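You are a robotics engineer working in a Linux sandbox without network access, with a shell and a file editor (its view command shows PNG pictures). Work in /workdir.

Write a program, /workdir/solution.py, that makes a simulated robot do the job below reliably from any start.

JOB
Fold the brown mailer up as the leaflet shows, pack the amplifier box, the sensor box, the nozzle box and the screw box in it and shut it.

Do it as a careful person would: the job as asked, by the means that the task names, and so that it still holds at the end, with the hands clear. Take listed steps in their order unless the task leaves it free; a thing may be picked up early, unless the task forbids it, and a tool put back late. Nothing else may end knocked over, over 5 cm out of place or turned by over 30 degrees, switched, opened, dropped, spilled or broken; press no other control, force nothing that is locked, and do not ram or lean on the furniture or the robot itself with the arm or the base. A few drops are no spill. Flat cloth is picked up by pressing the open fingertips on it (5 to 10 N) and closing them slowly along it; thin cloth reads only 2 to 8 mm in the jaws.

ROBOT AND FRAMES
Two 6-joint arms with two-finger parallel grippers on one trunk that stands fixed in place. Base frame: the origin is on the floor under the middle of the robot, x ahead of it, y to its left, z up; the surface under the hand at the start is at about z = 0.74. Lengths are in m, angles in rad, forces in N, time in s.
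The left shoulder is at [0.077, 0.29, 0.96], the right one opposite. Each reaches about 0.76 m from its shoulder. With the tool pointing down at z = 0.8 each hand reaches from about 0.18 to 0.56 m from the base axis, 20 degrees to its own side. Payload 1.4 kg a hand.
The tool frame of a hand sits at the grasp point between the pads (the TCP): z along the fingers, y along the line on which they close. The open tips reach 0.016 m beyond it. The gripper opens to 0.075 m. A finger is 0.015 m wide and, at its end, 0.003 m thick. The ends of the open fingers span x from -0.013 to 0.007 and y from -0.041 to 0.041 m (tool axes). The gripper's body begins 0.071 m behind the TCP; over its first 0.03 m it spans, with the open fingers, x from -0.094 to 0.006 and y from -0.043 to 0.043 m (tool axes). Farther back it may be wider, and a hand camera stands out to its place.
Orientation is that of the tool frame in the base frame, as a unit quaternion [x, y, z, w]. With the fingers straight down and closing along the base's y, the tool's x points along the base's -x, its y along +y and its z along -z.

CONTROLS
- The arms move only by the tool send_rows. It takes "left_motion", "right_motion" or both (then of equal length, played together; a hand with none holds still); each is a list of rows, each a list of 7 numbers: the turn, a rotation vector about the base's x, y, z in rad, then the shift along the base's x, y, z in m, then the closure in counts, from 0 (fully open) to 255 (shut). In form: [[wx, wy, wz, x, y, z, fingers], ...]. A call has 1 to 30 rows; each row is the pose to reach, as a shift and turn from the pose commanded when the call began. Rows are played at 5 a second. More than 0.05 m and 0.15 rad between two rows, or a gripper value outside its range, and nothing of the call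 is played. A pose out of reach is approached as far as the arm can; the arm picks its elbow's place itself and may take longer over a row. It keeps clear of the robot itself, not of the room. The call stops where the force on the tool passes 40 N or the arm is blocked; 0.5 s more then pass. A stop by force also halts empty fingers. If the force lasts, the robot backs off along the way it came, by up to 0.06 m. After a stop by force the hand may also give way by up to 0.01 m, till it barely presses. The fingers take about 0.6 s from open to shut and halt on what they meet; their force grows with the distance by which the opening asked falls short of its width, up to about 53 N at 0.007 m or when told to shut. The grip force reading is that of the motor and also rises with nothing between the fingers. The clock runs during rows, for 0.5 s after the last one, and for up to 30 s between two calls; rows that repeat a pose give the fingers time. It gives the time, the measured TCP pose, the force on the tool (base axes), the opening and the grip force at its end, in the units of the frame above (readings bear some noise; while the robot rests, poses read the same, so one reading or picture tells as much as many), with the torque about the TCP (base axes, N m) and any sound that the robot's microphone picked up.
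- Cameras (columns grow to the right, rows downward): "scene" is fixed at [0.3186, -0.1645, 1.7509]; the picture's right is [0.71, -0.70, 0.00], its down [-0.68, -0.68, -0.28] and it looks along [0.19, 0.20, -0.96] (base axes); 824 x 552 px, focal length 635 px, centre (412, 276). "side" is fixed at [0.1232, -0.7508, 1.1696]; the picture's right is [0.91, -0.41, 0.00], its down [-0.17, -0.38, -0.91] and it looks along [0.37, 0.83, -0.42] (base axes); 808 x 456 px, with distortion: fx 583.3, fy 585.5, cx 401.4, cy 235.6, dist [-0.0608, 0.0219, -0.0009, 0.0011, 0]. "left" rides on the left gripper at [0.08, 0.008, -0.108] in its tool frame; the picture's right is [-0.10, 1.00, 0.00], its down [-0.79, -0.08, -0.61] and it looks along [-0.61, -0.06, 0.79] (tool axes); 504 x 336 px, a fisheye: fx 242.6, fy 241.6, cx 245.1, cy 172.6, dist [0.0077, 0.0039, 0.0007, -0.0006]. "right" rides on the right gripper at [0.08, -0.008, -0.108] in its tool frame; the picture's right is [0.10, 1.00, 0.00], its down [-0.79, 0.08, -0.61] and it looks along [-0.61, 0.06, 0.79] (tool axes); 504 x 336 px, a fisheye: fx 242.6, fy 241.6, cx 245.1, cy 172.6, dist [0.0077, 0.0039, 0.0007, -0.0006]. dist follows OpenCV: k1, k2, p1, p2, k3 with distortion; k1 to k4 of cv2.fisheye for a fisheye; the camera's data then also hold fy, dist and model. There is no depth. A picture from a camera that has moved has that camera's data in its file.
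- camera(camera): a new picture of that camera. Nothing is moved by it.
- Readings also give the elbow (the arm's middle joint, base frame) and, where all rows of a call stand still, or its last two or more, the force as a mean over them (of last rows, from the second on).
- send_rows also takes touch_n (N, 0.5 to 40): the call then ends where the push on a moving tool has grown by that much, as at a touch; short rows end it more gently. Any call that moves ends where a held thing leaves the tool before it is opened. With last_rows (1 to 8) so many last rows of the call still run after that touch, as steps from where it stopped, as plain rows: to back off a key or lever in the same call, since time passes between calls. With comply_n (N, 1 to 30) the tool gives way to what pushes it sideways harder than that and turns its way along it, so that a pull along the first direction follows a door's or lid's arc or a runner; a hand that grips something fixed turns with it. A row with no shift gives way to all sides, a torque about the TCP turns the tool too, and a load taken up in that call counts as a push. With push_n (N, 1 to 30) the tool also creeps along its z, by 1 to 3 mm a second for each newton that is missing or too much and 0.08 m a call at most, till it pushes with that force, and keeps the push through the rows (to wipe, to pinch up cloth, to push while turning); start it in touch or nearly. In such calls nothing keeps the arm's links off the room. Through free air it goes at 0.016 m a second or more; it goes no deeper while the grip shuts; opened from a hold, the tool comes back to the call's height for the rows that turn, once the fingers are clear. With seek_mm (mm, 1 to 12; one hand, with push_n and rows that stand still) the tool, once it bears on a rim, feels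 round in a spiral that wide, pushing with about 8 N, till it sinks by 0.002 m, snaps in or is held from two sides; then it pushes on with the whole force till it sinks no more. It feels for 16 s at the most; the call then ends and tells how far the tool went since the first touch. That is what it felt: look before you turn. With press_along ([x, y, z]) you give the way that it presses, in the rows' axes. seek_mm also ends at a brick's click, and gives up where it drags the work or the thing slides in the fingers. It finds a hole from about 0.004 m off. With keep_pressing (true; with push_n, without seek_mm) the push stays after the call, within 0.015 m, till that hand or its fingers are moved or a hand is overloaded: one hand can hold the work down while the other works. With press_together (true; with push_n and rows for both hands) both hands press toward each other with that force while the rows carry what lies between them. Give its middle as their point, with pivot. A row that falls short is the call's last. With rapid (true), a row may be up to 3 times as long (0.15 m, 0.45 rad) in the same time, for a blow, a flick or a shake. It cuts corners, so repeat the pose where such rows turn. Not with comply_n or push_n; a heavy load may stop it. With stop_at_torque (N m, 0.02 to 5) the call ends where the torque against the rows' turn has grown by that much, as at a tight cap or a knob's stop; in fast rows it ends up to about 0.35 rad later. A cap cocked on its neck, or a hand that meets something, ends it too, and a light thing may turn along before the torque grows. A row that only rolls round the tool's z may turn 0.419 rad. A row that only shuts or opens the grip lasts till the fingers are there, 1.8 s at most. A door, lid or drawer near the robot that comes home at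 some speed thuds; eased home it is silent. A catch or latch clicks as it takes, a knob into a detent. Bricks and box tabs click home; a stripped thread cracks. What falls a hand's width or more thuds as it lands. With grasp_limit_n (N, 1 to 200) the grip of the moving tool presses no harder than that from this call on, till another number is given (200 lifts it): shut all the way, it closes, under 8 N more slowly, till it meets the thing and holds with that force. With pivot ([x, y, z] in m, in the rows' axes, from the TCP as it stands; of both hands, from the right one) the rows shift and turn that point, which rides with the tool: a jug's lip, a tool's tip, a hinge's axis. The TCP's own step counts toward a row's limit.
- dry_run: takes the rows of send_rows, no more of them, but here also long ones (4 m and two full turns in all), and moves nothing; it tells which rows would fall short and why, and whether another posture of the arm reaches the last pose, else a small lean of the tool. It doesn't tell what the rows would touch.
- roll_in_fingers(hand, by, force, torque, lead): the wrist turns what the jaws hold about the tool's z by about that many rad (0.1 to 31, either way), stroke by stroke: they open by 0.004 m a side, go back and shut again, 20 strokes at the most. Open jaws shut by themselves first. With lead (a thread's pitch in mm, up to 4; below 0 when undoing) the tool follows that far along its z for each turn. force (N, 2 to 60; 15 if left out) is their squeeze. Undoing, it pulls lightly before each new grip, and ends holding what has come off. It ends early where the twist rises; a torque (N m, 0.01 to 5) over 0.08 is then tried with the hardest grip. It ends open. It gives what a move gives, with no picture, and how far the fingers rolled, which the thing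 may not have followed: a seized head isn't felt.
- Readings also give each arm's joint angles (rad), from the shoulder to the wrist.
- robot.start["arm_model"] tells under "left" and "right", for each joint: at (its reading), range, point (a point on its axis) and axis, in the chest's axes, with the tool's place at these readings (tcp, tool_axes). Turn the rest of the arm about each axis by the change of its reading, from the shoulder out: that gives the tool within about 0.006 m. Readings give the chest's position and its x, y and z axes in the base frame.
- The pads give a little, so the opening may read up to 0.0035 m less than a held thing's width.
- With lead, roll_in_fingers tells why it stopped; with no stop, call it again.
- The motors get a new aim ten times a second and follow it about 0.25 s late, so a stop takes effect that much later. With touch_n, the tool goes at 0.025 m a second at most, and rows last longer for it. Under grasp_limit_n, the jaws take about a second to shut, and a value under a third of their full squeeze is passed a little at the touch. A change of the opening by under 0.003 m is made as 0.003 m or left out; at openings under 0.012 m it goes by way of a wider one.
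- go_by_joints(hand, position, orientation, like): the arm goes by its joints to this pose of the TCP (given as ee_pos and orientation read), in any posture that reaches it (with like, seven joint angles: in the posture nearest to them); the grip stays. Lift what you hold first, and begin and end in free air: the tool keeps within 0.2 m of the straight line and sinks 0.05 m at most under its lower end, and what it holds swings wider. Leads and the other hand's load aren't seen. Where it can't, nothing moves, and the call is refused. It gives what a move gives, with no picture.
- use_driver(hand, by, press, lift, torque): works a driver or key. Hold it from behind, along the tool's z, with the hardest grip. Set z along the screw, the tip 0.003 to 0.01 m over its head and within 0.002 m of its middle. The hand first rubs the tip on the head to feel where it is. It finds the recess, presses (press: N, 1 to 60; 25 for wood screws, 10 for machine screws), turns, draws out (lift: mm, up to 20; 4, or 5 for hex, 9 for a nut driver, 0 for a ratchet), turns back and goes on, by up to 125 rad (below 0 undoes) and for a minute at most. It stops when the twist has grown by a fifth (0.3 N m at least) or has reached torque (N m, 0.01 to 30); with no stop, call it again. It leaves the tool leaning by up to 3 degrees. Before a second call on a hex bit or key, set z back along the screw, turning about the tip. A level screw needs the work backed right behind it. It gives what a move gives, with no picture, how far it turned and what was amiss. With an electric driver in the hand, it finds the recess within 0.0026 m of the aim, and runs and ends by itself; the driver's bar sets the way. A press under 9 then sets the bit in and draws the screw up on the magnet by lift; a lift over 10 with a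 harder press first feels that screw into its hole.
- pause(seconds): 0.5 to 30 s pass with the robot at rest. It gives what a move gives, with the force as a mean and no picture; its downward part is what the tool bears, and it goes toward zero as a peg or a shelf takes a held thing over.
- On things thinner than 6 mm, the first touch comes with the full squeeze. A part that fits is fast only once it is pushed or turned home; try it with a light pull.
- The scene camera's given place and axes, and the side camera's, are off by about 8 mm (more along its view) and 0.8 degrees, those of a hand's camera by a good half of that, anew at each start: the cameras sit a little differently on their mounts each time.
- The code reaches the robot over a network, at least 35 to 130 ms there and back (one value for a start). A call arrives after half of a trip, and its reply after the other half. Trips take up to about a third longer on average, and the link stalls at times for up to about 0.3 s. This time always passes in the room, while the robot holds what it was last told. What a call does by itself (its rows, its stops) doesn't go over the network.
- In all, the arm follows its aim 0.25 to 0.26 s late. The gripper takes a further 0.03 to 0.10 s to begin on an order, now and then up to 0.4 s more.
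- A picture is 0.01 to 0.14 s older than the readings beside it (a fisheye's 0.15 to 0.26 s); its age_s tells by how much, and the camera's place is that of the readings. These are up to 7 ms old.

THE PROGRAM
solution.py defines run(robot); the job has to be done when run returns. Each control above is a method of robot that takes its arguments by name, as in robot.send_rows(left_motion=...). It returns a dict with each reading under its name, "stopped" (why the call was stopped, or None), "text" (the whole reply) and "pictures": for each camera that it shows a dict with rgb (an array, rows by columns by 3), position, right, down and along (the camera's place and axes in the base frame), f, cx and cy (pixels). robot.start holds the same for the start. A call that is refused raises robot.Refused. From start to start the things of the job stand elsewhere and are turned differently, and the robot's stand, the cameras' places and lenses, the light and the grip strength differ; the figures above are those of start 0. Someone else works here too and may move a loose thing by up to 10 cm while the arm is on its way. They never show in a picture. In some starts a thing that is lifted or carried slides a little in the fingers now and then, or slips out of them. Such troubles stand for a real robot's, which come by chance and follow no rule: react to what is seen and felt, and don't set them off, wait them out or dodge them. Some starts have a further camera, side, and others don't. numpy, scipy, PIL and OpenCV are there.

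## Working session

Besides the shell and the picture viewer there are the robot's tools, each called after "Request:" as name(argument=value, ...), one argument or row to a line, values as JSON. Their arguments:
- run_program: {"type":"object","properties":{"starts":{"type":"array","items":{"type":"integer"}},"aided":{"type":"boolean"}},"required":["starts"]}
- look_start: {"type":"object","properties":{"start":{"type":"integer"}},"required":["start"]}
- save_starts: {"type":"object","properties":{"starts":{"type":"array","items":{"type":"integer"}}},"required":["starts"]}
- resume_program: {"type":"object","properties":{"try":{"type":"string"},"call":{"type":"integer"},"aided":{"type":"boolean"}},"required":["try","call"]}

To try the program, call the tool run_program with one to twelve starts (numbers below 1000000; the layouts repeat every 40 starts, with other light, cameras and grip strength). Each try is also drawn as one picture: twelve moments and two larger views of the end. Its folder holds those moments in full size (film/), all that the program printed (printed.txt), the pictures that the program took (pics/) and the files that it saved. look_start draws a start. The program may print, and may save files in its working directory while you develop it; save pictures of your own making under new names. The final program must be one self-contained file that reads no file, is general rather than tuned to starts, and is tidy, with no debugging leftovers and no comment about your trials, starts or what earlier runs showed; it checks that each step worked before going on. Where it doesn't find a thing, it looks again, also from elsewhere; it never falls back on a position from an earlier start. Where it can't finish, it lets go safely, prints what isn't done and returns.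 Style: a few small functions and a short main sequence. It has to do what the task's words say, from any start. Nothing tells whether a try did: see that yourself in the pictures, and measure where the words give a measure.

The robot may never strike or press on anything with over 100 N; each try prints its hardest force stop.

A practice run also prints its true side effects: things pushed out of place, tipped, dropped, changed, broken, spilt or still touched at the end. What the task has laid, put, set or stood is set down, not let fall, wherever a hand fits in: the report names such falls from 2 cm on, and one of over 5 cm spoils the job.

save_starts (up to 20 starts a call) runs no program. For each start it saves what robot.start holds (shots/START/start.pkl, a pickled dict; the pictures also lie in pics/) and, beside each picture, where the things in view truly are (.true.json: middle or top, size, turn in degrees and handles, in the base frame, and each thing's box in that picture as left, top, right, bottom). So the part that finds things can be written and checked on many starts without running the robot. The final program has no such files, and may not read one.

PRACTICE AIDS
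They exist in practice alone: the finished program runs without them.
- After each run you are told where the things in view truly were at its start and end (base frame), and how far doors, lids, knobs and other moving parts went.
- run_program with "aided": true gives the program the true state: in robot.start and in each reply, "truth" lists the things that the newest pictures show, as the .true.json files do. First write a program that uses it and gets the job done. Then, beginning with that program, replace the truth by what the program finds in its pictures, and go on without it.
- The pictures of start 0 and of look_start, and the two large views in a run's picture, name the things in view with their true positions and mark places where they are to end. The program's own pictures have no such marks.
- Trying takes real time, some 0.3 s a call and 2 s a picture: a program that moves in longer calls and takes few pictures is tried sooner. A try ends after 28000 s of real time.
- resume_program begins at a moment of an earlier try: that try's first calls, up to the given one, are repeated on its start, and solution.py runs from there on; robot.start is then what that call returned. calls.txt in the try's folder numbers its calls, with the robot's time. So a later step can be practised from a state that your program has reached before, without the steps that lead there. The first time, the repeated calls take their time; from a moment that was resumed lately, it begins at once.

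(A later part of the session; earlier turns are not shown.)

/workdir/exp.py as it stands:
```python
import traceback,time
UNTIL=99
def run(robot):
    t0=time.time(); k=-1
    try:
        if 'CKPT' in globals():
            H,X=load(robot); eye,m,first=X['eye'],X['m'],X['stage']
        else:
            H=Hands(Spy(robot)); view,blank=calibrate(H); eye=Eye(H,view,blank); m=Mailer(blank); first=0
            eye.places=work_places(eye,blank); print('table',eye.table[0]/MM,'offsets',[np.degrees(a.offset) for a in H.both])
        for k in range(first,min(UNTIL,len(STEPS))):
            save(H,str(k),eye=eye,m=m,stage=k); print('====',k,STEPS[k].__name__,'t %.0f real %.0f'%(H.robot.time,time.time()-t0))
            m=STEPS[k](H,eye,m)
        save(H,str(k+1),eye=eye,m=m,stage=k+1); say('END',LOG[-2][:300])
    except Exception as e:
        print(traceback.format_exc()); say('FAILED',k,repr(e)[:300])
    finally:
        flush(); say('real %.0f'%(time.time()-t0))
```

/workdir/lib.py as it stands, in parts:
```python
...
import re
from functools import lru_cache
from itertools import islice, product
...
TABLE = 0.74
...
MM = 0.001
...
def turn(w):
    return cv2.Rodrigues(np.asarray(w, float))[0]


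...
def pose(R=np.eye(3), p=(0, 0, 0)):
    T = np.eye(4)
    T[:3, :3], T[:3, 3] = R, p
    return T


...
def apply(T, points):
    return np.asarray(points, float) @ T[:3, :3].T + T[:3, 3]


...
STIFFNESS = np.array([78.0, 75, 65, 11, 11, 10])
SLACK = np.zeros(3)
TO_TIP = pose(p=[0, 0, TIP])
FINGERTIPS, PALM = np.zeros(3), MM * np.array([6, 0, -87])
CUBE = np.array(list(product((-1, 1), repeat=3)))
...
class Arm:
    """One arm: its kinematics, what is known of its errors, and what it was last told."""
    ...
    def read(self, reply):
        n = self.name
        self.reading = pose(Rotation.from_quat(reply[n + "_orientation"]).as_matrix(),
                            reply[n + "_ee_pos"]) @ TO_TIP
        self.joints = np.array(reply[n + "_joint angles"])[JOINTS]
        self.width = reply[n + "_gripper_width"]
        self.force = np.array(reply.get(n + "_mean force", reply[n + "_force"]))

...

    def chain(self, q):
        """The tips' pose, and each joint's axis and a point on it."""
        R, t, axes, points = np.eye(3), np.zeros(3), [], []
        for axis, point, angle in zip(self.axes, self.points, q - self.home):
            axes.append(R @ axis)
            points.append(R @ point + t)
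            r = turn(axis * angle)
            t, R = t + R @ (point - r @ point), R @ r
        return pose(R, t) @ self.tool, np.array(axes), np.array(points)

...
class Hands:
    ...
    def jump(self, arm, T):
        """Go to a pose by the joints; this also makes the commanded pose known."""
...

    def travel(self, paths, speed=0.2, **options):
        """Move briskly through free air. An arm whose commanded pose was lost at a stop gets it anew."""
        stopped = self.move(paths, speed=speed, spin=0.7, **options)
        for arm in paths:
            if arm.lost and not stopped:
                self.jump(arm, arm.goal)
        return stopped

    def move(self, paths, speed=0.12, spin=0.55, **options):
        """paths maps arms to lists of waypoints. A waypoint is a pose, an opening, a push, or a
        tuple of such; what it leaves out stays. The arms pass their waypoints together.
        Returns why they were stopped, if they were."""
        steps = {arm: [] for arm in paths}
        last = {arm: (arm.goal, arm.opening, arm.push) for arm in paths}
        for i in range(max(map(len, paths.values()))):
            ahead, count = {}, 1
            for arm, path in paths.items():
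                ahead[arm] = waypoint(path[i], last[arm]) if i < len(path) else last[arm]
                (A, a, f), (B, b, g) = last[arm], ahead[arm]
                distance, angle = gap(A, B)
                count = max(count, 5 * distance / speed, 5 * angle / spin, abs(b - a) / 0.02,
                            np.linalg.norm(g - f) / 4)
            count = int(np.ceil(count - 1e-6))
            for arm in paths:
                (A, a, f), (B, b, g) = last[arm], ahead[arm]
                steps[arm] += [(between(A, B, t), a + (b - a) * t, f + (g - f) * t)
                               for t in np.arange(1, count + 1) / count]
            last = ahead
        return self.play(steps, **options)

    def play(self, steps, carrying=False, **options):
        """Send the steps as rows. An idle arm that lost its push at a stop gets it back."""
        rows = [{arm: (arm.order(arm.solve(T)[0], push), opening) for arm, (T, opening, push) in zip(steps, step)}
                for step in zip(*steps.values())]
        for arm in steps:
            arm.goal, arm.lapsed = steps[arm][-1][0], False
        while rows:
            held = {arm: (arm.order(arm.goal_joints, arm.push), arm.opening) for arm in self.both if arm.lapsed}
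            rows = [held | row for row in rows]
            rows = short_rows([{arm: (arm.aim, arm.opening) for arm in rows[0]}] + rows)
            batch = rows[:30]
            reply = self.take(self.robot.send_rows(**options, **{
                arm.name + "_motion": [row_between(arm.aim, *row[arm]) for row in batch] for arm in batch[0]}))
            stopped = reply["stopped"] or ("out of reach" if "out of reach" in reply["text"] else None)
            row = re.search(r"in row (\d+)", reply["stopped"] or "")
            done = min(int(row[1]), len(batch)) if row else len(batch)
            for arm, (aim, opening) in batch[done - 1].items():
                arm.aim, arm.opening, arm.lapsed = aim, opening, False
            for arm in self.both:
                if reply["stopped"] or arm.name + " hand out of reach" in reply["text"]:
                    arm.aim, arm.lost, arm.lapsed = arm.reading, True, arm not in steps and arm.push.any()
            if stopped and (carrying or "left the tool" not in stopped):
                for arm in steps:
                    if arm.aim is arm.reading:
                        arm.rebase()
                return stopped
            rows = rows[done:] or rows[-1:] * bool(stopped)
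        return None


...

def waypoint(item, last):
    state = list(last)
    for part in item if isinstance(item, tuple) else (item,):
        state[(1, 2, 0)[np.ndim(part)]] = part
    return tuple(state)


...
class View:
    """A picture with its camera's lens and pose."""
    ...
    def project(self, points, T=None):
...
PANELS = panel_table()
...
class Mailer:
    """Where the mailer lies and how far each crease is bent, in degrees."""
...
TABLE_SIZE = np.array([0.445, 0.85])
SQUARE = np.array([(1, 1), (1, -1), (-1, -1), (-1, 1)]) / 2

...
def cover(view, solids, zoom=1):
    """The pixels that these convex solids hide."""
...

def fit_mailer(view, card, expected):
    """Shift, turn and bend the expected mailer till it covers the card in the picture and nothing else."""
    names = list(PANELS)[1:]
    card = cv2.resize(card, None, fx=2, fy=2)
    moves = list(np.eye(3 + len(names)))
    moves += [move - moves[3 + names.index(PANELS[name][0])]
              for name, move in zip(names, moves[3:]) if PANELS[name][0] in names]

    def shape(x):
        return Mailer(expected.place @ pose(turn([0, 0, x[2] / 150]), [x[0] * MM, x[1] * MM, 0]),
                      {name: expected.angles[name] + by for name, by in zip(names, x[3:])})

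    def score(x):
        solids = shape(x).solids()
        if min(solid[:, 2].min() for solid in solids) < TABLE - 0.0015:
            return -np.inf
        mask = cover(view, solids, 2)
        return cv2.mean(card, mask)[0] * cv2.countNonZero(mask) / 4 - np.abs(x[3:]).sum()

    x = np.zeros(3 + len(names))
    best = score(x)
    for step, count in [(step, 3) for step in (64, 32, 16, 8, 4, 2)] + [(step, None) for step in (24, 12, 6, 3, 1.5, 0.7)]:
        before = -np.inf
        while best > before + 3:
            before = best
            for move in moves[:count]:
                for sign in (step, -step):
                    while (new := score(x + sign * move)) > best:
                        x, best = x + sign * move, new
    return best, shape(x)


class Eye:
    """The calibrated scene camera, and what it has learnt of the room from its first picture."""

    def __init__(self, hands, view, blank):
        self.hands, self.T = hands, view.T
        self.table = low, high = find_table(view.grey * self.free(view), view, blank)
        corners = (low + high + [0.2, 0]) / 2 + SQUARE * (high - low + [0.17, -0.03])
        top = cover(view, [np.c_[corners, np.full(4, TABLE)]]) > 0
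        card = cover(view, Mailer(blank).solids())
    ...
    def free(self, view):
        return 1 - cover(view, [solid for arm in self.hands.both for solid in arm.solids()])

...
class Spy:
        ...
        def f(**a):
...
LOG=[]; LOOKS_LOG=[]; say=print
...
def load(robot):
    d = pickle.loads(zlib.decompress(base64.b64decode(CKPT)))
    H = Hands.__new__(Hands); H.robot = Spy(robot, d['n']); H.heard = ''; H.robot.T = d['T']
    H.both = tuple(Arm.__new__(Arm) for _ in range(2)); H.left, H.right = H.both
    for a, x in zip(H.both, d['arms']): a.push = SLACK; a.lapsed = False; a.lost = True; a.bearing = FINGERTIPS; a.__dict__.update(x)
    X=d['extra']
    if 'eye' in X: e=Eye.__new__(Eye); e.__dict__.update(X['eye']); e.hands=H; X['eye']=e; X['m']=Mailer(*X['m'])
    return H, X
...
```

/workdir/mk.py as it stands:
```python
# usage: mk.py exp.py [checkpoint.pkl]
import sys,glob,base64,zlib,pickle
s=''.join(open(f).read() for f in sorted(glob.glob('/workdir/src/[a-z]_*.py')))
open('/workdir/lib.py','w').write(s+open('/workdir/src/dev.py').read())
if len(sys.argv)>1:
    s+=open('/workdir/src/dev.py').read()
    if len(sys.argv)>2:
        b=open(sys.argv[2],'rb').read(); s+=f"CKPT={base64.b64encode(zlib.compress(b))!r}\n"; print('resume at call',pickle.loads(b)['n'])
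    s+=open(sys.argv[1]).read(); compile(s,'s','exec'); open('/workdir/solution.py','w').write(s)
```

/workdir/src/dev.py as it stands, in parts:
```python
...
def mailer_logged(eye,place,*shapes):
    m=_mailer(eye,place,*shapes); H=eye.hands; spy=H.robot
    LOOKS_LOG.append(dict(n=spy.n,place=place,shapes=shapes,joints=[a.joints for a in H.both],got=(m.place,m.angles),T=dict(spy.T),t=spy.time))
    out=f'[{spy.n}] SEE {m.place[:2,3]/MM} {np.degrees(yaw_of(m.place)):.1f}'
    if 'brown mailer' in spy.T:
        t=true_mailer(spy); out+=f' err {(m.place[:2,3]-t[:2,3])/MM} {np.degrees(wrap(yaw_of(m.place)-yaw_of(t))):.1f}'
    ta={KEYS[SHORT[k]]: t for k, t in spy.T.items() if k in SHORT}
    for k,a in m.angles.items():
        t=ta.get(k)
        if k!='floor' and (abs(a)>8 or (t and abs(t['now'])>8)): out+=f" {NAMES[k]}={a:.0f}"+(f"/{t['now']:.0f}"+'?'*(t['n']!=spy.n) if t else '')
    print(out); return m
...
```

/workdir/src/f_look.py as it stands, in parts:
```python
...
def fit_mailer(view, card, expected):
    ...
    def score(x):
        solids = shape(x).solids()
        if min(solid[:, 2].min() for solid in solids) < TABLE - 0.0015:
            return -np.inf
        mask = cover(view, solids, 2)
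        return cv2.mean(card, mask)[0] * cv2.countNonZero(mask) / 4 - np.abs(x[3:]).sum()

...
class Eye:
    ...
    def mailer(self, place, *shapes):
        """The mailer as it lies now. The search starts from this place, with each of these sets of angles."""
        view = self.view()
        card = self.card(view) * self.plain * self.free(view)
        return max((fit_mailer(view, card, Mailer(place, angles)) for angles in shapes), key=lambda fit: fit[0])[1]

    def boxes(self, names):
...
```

View /workdir/v/m.png

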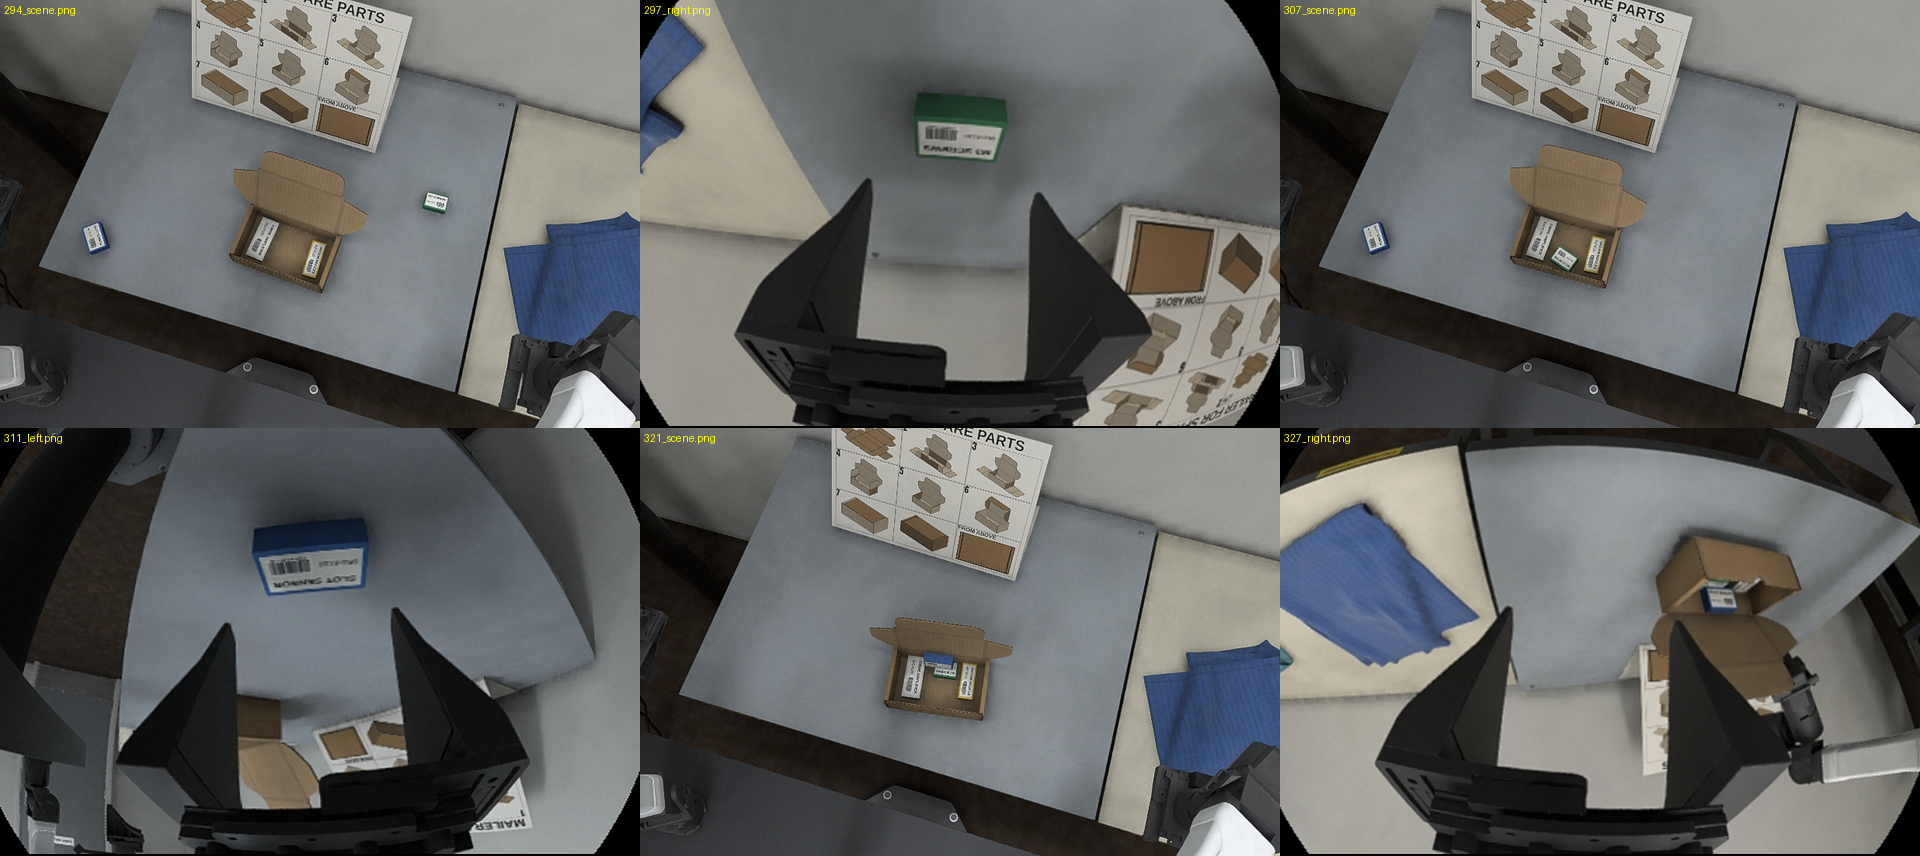

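```bash
cd /workdir && python3 - <<'E'
s=open('src/b_arm.py').read()
a,b=s.index('    def travel('),s.index('    def move(')
s=s[:a]+'''    def travel(self, paths, speed=0.2, **options):
        """Move briskly through free air, by the joints where the straight way is barred.
        An arm whose commanded pose was lost at a stop gets it anew."""
        ends = {arm: reduce(waypoint, path, arm.state()) for arm, path in paths.items()}
        stopped = self.move(paths, speed=speed, spin=0.7, **options)
        if stopped not in (None, OUT_OF_REACH):
            return stopped
        for arm, (T, _, _) in ends.items():
            if arm.lost or stopped:
                self.jump(arm, T)
        return stopped and self.move({arm: [end] for arm, end in ends.items()}, **options)

'''+s[b:]
s=s.replace("last = {arm: (arm.goal, arm.opening, arm.push) for arm in paths}","last = {arm: arm.state() for arm in paths}")
s=s.replace("waypoint(path[i], last[arm])","waypoint(last[arm], path[i])").replace("def waypoint(item, last):","def waypoint(last, item):")
s=s.replace('''("out of reach" if "out of reach" in reply["text"] else None)''','''(OUT_OF_REACH if OUT_OF_REACH in reply["text"] else None)''')
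s=s.replace('''arm.name + " hand out of reach" in''','''f"{arm.name} hand {OUT_OF_REACH}" in''')
s=s.replace('''            row = re.search(r"in row (\\d+)", reply["stopped"] or "")''','''            row = re.search(r"row (\\d+)", reply["stopped"] or reply["text"].partition(OUT_OF_REACH)[2])''')
s=s.replace('''    def chain(self''','''    def state(self):
        return self.goal, self.opening, self.push

    def chain(self''',1)
s=s.replace("SLACK = np.zeros(3)\n",'SLACK = np.zeros(3)\nOUT_OF_REACH = "out of reach"\n')
open('src/b_arm.py','w').write(s)
s=open('src/a_math.py').read()
s=s.replace("import lru_cache","import lru_cache, reduce")
open('src/a_math.py','w').write(s)

s=open('src/f_look.py').read()
a,b=s.index('def fit_mailer'),s.index('class Eye')
s=s[:a]+'''def fit_mailer(view, card, expected):
    """Shift, turn and bend the expected mailer till it covers the card in the picture and nothing else.
    The place of its contents does not count. Returns how well it does so, and the mailer."""
    ears = [name for name in PANELS if "ear" in name[0]]
    names = ["back", "lid"] + ears
    names += [name for name in PANELS if name not in names and name != "floor"]
    cost = np.array([0, 0, 0] + [0.3 if name in ears else 1.5 if name == "lid" else 4 for name in names])
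    moves = list(np.eye(len(cost)))
    moves.insert(5, moves[3] - moves[4])
    card = cv2.resize(card, None, fx=2, fy=2)

    def shape(x):
        return Mailer(expected.place @ pose(turn([0, 0, x[2] / 150]), [x[0] * MM, x[1] * MM, 0]),
                      {name: expected.angles[name] + by for name, by in zip(names, x[3:])})

    def score(x):
        mailer = shape(x)
        solids = mailer.solids()
        if min(solid[:, 2].min() for solid in solids) < TABLE - 0.0015:
            return -np.inf
        mask = cover(view, solids, 2)
        if expected.angles["outer", 1] > 45:
            mask = cv2.subtract(mask, cover(view, [apply(mailer.place, CONTENTS)], 2))
        return cv2.mean(card, mask)[0] * cv2.countNonZero(mask) / 4 - cost @ np.abs(x)

    x = np.zeros(len(cost))
    best = score(x)
    for count, steps in ((3, (64, 32, 16, 8, 4, 2)), (10, (12, 6, 3, 1.5)), (None, (6, 3, 1.5, 0.7))):
        for step in steps:
            before = -np.inf
            while best > before + 3:
                before = best
                for move, by in product(moves[:count], (step, -step)):
                    while (new := score(x + by * move)) > best:
                        x, best = x + by * move, new
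    return best, shape(x)


'''+s[b:]
s=s.replace("SQUARE = ","CONTENTS = MM * (CUBE * [44, 78, 9] + [2, 0, 12])\nSQUARE = ",1)
open('src/f_look.py','w').write(s)
E
python3 mk.py; cat > refit.py <<'E'
# usage: refit.py RUNDIR [call numbers]: refit the logged looks, draw v/m.png
from lib import *
import sys,json,glob,geo,time
from PIL import Image
def setup(d):
    ck=pickle.load(open(sorted(glob.glob(d+'/ck_*.pkl'))[0],'rb'))
    class H: both=tuple(Arm.__new__(Arm) for _ in 'ab')
    for a,x in zip(H.both,ck['arms']): a.__dict__.update(x)
    e=Eye.__new__(Eye); e.__dict__.update(ck['extra']['eye']); e.hands=H
    return e
def pic(d,k,cam='scene',n=None):
    return None
def scenes(d):
    calls=[l.split() for l in open(d+'/calls.txt')]
    cams=[int(c[0]) for c in calls if c[-1]=='camera' and c[0].isdigit()]
    files=sorted(f for f in glob.glob(d+'/pics/*.png') if not f.split('/')[-1].startswith('000'))
    return dict(zip(cams[-len(files):],files))
def view(f,T=None): return View(dict(json.load(open(f[:-3]+'json')),rgb=np.array(Image.open(f).convert('RGB'))),T)
if __name__=='__main__':
    ims=[]
    for d in [a for a in sys.argv[1:] if not a.isdigit()]:
        e=setup(d); S=scenes(d); want=[int(a) for a in sys.argv[1:] if a.isdigit()]
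        for L in pickle.load(open(d+'/looks.pkl','rb')):
            if want and L['n'] not in want: continue
            for a,j in zip(e.hands.both,L['joints']): a.joints=j
            v=view(S[L['n']],e.T); e.view=lambda: v
            class spy: n=L['n']; T=L['T']; time=0
            e.hands.robot=spy; t0=time.time(); m=e.mailer(L['place'],*L['shapes']); say(LOG[-1],'%.1fs'%(time.time()-t0))
            im=cv2.resize(np.uint8(v.rgb*(.6+.4*e.free(v)[...,None])),None,fx=2,fy=2)
            for s in m.solids(): cv2.polylines(im,[np.int32(16*(2*v.project(s[::2])-.5))],True,(255,0,0),1,shift=4)
            c=np.int32(2*v.project(apply(m.place,[.04,0,0]))); r=int(.5*v.data['f'])
            im=cv2.copyMakeBorder(im,r,r,r,r,0)[c[1]:c[1]+2*r,c[0]:c[0]+2*r]; ims.append(cv2.resize(im,(480,480),interpolation=cv2.INTER_AREA))
    ims=ims[-12:]; ims+=[ims[0]*0]*(-len(ims)%4)
    cv2.imwrite('v/m.png',np.vstack([np.hstack(ims[i:i+4]) for i in range(0,len(ims),4)])[...,::-1])
E
python3 refit.py runs/084_start8 78 88 118 125 139 174 202 222 271 285; python3 refit.py runs/084_start0 108 129 134 164 192 239 | cut -c1-200
```

```text
[78] SEE [397.4  10.5] 2.5 err [-3.6  3.5] 0.5 Rfe=9/-0 0.6s
[88] SEE [399.1 -46.2] 70.2 err [-2.9  2.8] 1.2 0.8s
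[118] SEE [424.8 -59.6] 85.2 err [-2.2  3.4] 1.2 B=95/95? lid=-23/-24? Lfe=13/0 Lbe=-47/-45? Rbe=-44/-45? 1.8s
[125] SEE [429.8 -47.5] 86.2 err [-1.2  3.5] 1.2 F=10/1 B=86/94 lid=-20/-22 Rfe=10/0 Lbe=-45/-45? Rbe=-44/-45? 1.2s
[139] SEE [428.3 -33.3] 88.3 err [-3.7  3.7] 1.3 F=96/97 B=91/92? lid=-19/-22? Lfe=-44/-43 Rfe=-42/-43? Lbe=-48/-44? Rbe=-44/-44? 2.4s
[174] SEE [389.8   0.3] 0.3 err [-3.2  3.3] 0.3 F=80/80? B=79/78? lid=-25/-23? Lfe=90/91 Rfe=90/91 Lbe=93/89? Rbe=90/89? 2.1s
[202] SEE [403.6  -0.6] 6.1 err [-2.4  3.4] 0.1 F=82/88? B=86/90? lid=-15/-23? Lfe=90/91 Rfe=90/90 Lbe=91/89 Rbe=90/90? Ro=90/90 Rt=90/82 Ri=90/98? 2.8s
[222] SEE [417.6   0.3] -2.3 err [-1.4  3.3] 0.7 F=90/89? B=90/90? lid=-22/-23? Lfe=90/90 Rfe=90/90 Lbe=68/90? Rbe=90/90? Lo=0/90 Ro=90/90 Lt=0/81 Rt=90/82 Li=-2/98? Ri=90/98 2.0s
[271] SEE [419.2   3.9] 1.4 err [-1.8  3.9] 0.4 F=90/89? B=90/89? lid=-28/-27? Lfe=90/90 Rfe=90/90? Lbe=90/90 Rbe=90/90? Lo=91/90 Ro=90/90 Lt=90/82 Rt=90/82 Li=90/98 Ri=90/98 1.4s
[285] SEE [332.7   9.9] -22.3 err [-77.3  37.9] -30.3 F=90/91? B=87/89? lid=-46/-2? Lfe=178/90 Rfe=90/90? Lbe=118/90? Rbe=90/90 Rw=51/0 Lo=106/90 Ro=90/90 Lt=90/82 Rt=90/82 Li=90/98? Ri=90/97 2.1s
[108] SEE [436.7 -46.9] 89.7 err [ -2.3 -11.9] -1.3 B=95/96? lid=-23/-25? Lfe=14/0 Rfe=12/0? Lbe=-44/-45? Rbe=-44/-45? 2.1s
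[129] SEE [436.3  -2.4] 93.5 err [ -0.7 -11.4] -1.5 F=97/89? B=98/92? lid=-32/-24 Lfe=-16/-16 Rfe=-16/-16? Lbe=-46/-45 Rbe=-45/-45? 2.7s
[134] SEE [400.7   3.3] 0.6 err [  0.7 -11.7] -1.4 F=90/89? B=98/93? lid=-32/-25? Lfe=-16/-16 Rfe=-18/-16 Lbe=-44/-45? Rbe=-44/-45? 1.3s
[164] SEE [402.5   3.5] 0.3 err [  0.5 -11.5] -1.7 F=79/79? B=78/80? lid=-20/-25? Lfe=90/88 Rfe=90/90 Lbe=94/93? Rbe=90/87? 2.7s
[192] SEE [419.8   8.5] 4.4 err [  0.8 -11.5] -1.6 F=86/88? B=96/91? lid=-33/-25? Lfe=90/88 Rfe=90/90 Lbe=90/93? Rbe=90/90? Ro=90/90? Rt=90/82? Ri=90/97? 3.0s
[239] SEE [437.9   1.9] -1.5 err [  2.9 -12.1] -2.5 F=85/89? B=93/90? lid=-26/-25? Lfe=90/90 Rfe=90/90 Lbe=90/90? Rbe=90/90? Lo=90/90? Ro=90/90 Lt=90/82 Rt=90/82 Li=90/97? Ri=90/97? 1.4s
```

```bash
cd /workdir && python3 - <<'E'
s=open('src/f_look.py').read()
s=s.replace('''        if expected.angles["outer", 1] > 45:
            mask = cv2.subtract(mask, cover(view, [apply(mailer.place, CONTENTS)], 2))
''','').replace('''        mailer = shape(x)
        solids = mailer.solids()
''','''        solids = shape(x).solids()
''').replace("CONTENTS = MM * (CUBE * [44, 78, 9] + [2, 0, 12])\n","").replace("The place of its contents does not count. Returns","Returns")
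s=s.replace('1.5 if name == "lid" else 4 for','{"lid": 1.5, "back": 10}.get(name, 4) for')
s=s.replace('''        card = self.card(view) * self.plain * self.free(view)
''','''        card = filled(self.card(view) * self.plain * self.free(view))
''')
s=s.replace('''def fit_mailer''','''def filled(card):
    """Count what is enclosed by card as card."""
    outlines, _ = cv2.findContours(np.uint8(card > 0), cv2.RETR_EXTERNAL, cv2.CHAIN_APPROX_SIMPLE)
    inside = cv2.drawContours(np.zeros(card.shape, np.uint8), outlines, -1, 1, cv2.FILLED)
    return np.where(cv2.erode(inside, np.ones((5, 5))), 1, card)


def fit_mailer''')
open('src/f_look.py','w').write(s)
E
python3 mk.py; python3 refit.py runs/084_start0 108 129 134 164 192 239 | cut -c1-200; python3 refit.py runs/084_start8 78 88 118 125 139 174 202 222 271 285 301 315 | cut -c1-200
```

```text
[108] SEE [436.7 -46.9] 89.7 err [ -2.3 -11.9] -1.3 B=96/96? lid=-25/-25? Lfe=14/0 Rfe=12/0? Lbe=-44/-45? Rbe=-44/-45? 2.1s
[129] SEE [436.3  -2.4] 93.5 err [ -0.7 -11.4] -1.5 F=97/89? B=98/92? lid=-32/-24 Lfe=-16/-16 Rfe=-16/-16? Lbe=-46/-45 Rbe=-45/-45? 2.7s
[134] SEE [400.7   3.3] 0.6 err [  0.7 -11.7] -1.4 F=90/89? B=97/93? lid=-31/-25? Lfe=-16/-16 Rfe=-18/-16 Lbe=-44/-45? Rbe=-44/-45? 1.4s
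[164] SEE [402.5   3.5] 0.3 err [  0.5 -11.5] -1.7 F=79/79? B=78/80? lid=-20/-25? Lfe=90/88 Rfe=90/90 Lbe=94/93? Rbe=90/87? 2.9s
[192] SEE [419.8   8.5] 4.4 err [  0.8 -11.5] -1.6 F=86/88? B=96/91? lid=-33/-25? Lfe=90/88 Rfe=90/90 Lbe=90/93? Rbe=90/90? Ro=90/90? Rt=90/82? Ri=90/97? 2.4s
[239] SEE [436.4   2. ] -1.0 err [  1.4 -12. ] -2.0 F=90/89? B=90/90? lid=-24/-25? Lfe=90/90 Rfe=90/90 Lbe=90/90? Rbe=90/90? Lo=90/90? Ro=90/90 Lt=90/82 Rt=90/82 Li=90/97? Ri=90/97? 1.0s
[78] SEE [397.4  10.5] 2.5 err [-3.6  3.5] 0.5 Rfe=9/-0 0.7s
[88] SEE [399.1 -46.2] 70.2 err [-2.9  2.8] 1.2 0.9s
[118] SEE [424.8 -59.6] 85.2 err [-2.2  3.4] 1.2 B=95/95? lid=-23/-24? Lfe=13/0 Lbe=-47/-45? Rbe=-44/-45? 2.0s
[125] SEE [429.9 -46.7] 86.5 err [-1.1  4.3] 1.5 F=10/1 B=88/94 lid=-24/-22 Rfe=10/0 Lbe=-45/-45? Rbe=-44/-45? 1.6s
[139] SEE [428.3 -33.3] 88.3 err [-3.7  3.7] 1.3 F=96/97 B=92/92? lid=-20/-22? Lfe=-44/-43 Rfe=-42/-43? Lbe=-47/-44? Rbe=-44/-44? 2.6s
[174] SEE [390.6  -0.4] 0.5 err [-2.4  2.6] 0.5 F=80/80? B=81/78? lid=-28/-23? Lfe=90/91 Rfe=90/91 Lbe=90/89? Rbe=90/89? 2.4s
[202] SEE [403.6  -0.6] 6.1 err [-2.4  3.4] 0.1 F=82/88? B=82/90? lid=-10/-23? Lfe=90/91 Rfe=90/90 Lbe=92/89 Rbe=90/90? Ro=90/90 Rt=90/82 Ri=90/98? 2.9s
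[222] SEE [417.6   0.8] -2.3 err [-1.4  3.8] 0.7 F=90/89? B=90/90? lid=-22/-23? Lfe=90/90 Rfe=90/90 Lbe=90/90? Rbe=90/90? Lo=90/90 Ro=90/90 Lt=90/81 Rt=90/82 Li=90/98? Ri=90/98 1.7s
[271] SEE [419.2   3.9] 1.4 err [-1.8  3.9] 0.4 F=90/89? B=90/89? lid=-28/-27? Lfe=90/90 Rfe=90/90? Lbe=90/90 Rbe=90/90? Lo=91/90 Ro=90/90 Lt=90/82 Rt=90/82 Li=90/98 Ri=90/98 1.0s
[285] SEE [435.9   4.4] -72.7 err [25.9 32.4] -80.7 F=70/91? B=74/89? flap=22/1? Lfe=91/90 Rfe=90/90? Lbe=121/90? Rbe=89/90 Lw=-44/-1 Lo=101/90 Ro=90/90 Lt=90/82 Rt=90/82 Li=90/98? Ri=90/97 2.4s
[301] SEE [427.5 -44. ] -178.5 err [24.5  2. ] -179.5 F=85/91? B=90/90? lid=-22/4? Lfe=90/90? Rfe=90/90? Lbe=90/90? Rbe=90/90? Lw=90/8 Rw=98/0 Lo=90/90? Ro=88/90 Lt=90/84? Rt=90/82 Li=90/95? Ri=90/97 
[315] SEE [ 414.5 -145.6] -169.4 err [11.5  5.4] -179.4 F=89/90 B=70/91 lid=14/10 Lfe=90/90 Rfe=90/90? Lbe=90/90? Rbe=90/90? Lw=90/12 Rw=90/0? Lo=90/90 Ro=90/90? Lt=90/88 Rt=90/82? Li=90/92 Ri=90/97 1
```

```bash
cd /workdir && python3 - <<'E'
s=open('src/f_look.py').read()
s=s.replace("def fit_mailer(view, card, expected):","def fit_mailer(view, card, expected, first):")
s=s.replace("cost = np.array([0, 0, 0] +","cost = np.array([1, 1, 2] +")
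s=s.replace("((3, (64, 32, 16, 8, 4, 2)), (10,","(first, (10,")
s=s.replace('''        return max((fit_mailer(view, card, Mailer(place, angles)) for angles in shapes), key=lambda fit: fit[0])[1]
''','''        fits = []
        for first in ((6, (4, 2)), (3, (64, 32, 16, 8, 4, 2)), (2, (64, 32, 16, 8))):
            fits += [fit_mailer(view, card, Mailer(place, angles), first) for angles in shapes]
            score, mailer = max(fits, key=lambda fit: fit[0])
            self.quality = score / card[card > 0].sum()
            if self.quality > 0.9:
                break
        return mailer
''')
open('src/f_look.py','w').write(s)
s=open('src/dev.py').read()
s=s.replace("SEE {m.place","SEE q{eye.quality:.2f} {m.place")
open('src/dev.py','w').write(s)
E
python3 mk.py; python3 refit.py runs/084_start0 73 78 108 115 119 129 134 164 192 239 | cut -c1-200; python3 refit.py runs/084_start8 83 88 118 125 139 174 202 222 271 285 301 315 | cut -c1-200
```

```text
[73] SEE q0.99 [438.7 -33.8] 39.9 err [ -0.3 -11.8] -2.1 Lfe=22/-0? Rfe=19/0 1.4s
[78] SEE q0.99 [453.2 -44.9] 77.6 err [ -0.8 -11.9] -1.4 Lfe=11/0 1.0s
[108] SEE q0.99 [436.7 -46.9] 89.9 err [ -2.3 -11.9] -1.1 B=97/96? lid=-27/-25? Lfe=14/0 Rfe=12/0? Lbe=-44/-45? Rbe=-44/-45? 2.0s
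[115] SEE q0.99 [438.8 -23.7] 90.2 err [ -1.2 -11.7] -1.8 F=9/0 B=91/95 lid=-21/-23 Lbe=-47/-45? Rbe=-38/-45? 1.1s
[119] SEE q0.97 [438.8 -23. ] 90.4 err [ -0.2 -12. ] -1.6 F=10/8 B=97/94 lid=-27/-23 Lfe=10/0 Lbe=-44/-45 Rbe=-44/-45 0.8s
[129] SEE q0.98 [436.2  -2.2] 93.5 err [ -0.8 -11.2] -1.5 F=97/89? B=94/92? lid=-26/-24 Lfe=-18/-16 Rfe=-16/-16? Lbe=-49/-45 Rbe=-44/-45? 2.8s
[134] SEE q0.99 [401.    3.3] 0.6 err [  1.  -11.7] -1.4 F=92/89? B=95/93? lid=-27/-25? Lfe=-18/-16 Rfe=-19/-16 Lbe=-44/-45? Rbe=-45/-45? 1.1s
[164] SEE q0.99 [402.7   3.4] 0.3 err [  0.7 -11.6] -1.7 F=79/79? B=79/80? lid=-23/-25? Lfe=90/88 Rfe=90/90 Lbe=90/93? Rbe=90/87? 2.7s
[192] SEE q0.98 [422.    8.2] 5.1 err [  3.  -11.8] -0.9 F=84/88? B=90/91? lid=-22/-25? Lfe=90/88 Rfe=90/90 Lbe=90/93? Rbe=90/90? Ro=90/90? Rt=90/82? Ri=90/97? 2.3s
[239] SEE q0.99 [436.4   2. ] -1.0 err [  1.4 -12. ] -2.0 F=90/89? B=90/90? lid=-24/-25? Lfe=90/90 Rfe=90/90 Lbe=90/90? Rbe=90/90? Lo=90/90? Ro=90/90 Lt=90/82 Rt=90/82 Li=90/97? Ri=90/97? 0.9s
[83] SEE q0.99 [403.7 -22.3] 37.7 err [-3.3  3.7] 0.7 0.7s
[88] SEE q0.99 [399.1 -46.2] 70.2 err [-2.9  2.8] 1.2 0.8s
[118] SEE q0.99 [424.8 -59.6] 85.2 err [-2.2  3.4] 1.2 B=95/95? lid=-23/-24? Lfe=13/0 Lbe=-47/-45? Rbe=-44/-45? 1.6s
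[125] SEE q0.98 [429.9 -46. ] 86.7 err [-1.1  5. ] 1.7 F=10/1 B=91/94 lid=-27/-22 Lbe=-45/-45? Rbe=-44/-45? 1.0s
[139] SEE q0.98 [429.  -33.4] 88.3 err [-3.   3.6] 1.3 F=97/97 B=90/92? lid=-18/-22? Lfe=-43/-43 Rfe=-42/-43? Lbe=-48/-44? Rbe=-44/-44? 2.0s
[174] SEE q0.99 [389.8  -0. ] 0.3 err [-3.2  3. ] 0.3 F=80/80? B=77/78? lid=-21/-23? Lfe=90/91 Rfe=90/91 Lbe=92/89? Rbe=90/89? 2.0s
[202] SEE q0.99 [404.6  -0.4] 6.4 err [-1.4  3.6] 0.4 F=82/88? B=90/90? lid=-22/-23? Lfe=90/91 Rfe=90/90 Lbe=92/89 Rbe=90/90? Ro=90/90 Rt=90/82 Ri=90/98? 1.8s
[222] SEE q0.99 [417.6   0.8] -2.3 err [-1.4  3.8] 0.7 F=90/89? B=90/90? lid=-22/-23? Lfe=90/90 Rfe=90/90 Lbe=90/90? Rbe=90/90? Lo=90/90 Ro=90/90 Lt=90/81 Rt=90/82 Li=90/98? Ri=90/98 1.7s
[271] SEE q0.99 [419.7   3.2] 1.6 err [-1.3  3.2] 0.6 F=90/89? B=88/89? lid=-24/-27? Lfe=90/90 Rfe=90/90? Lbe=90/90 Rbe=89/90? Lo=90/90 Ro=90/90 Lt=90/82 Rt=90/82 Li=90/98 Ri=90/98 0.9s
[285] SEE q0.98 [409.1 -24.8] 9.3 err [-0.9  3.2] 1.3 F=90/91? B=92/89? Lfe=90/90 Rfe=90/90? Lbe=90/90? Rbe=90/90 Lo=90/90 Ro=90/90 Lt=90/82 Rt=90/82 Li=90/98? Ri=90/97 1.1s
[301] SEE q0.69 [402.7  -3.1] -89.4 err [-0.3 42.9] -90.4 F=91/91? B=87/90? lid=-27/4? Lfe=106/90? Rfe=90/90? Lbe=105/90? Rbe=90/90? Lw=126/8 Rw=90/0 Lo=99/90? Ro=90/90 Lt=90/84? Rt=90/82 Li=90/95? Ri
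[315] SEE q0.91 [ 414.  -145.6] -169.6 err [11.   5.4] -179.6 F=89/90 B=90/91 lid=-16/10 Lfe=90/90 Rfe=90/90? Lbe=90/90? Rbe=90/90? Lw=90/12 Rw=90/0? Lo=90/90 Ro=90/90? Lt=90/88 Rt=90/82? Li=90/92 Ri=
```

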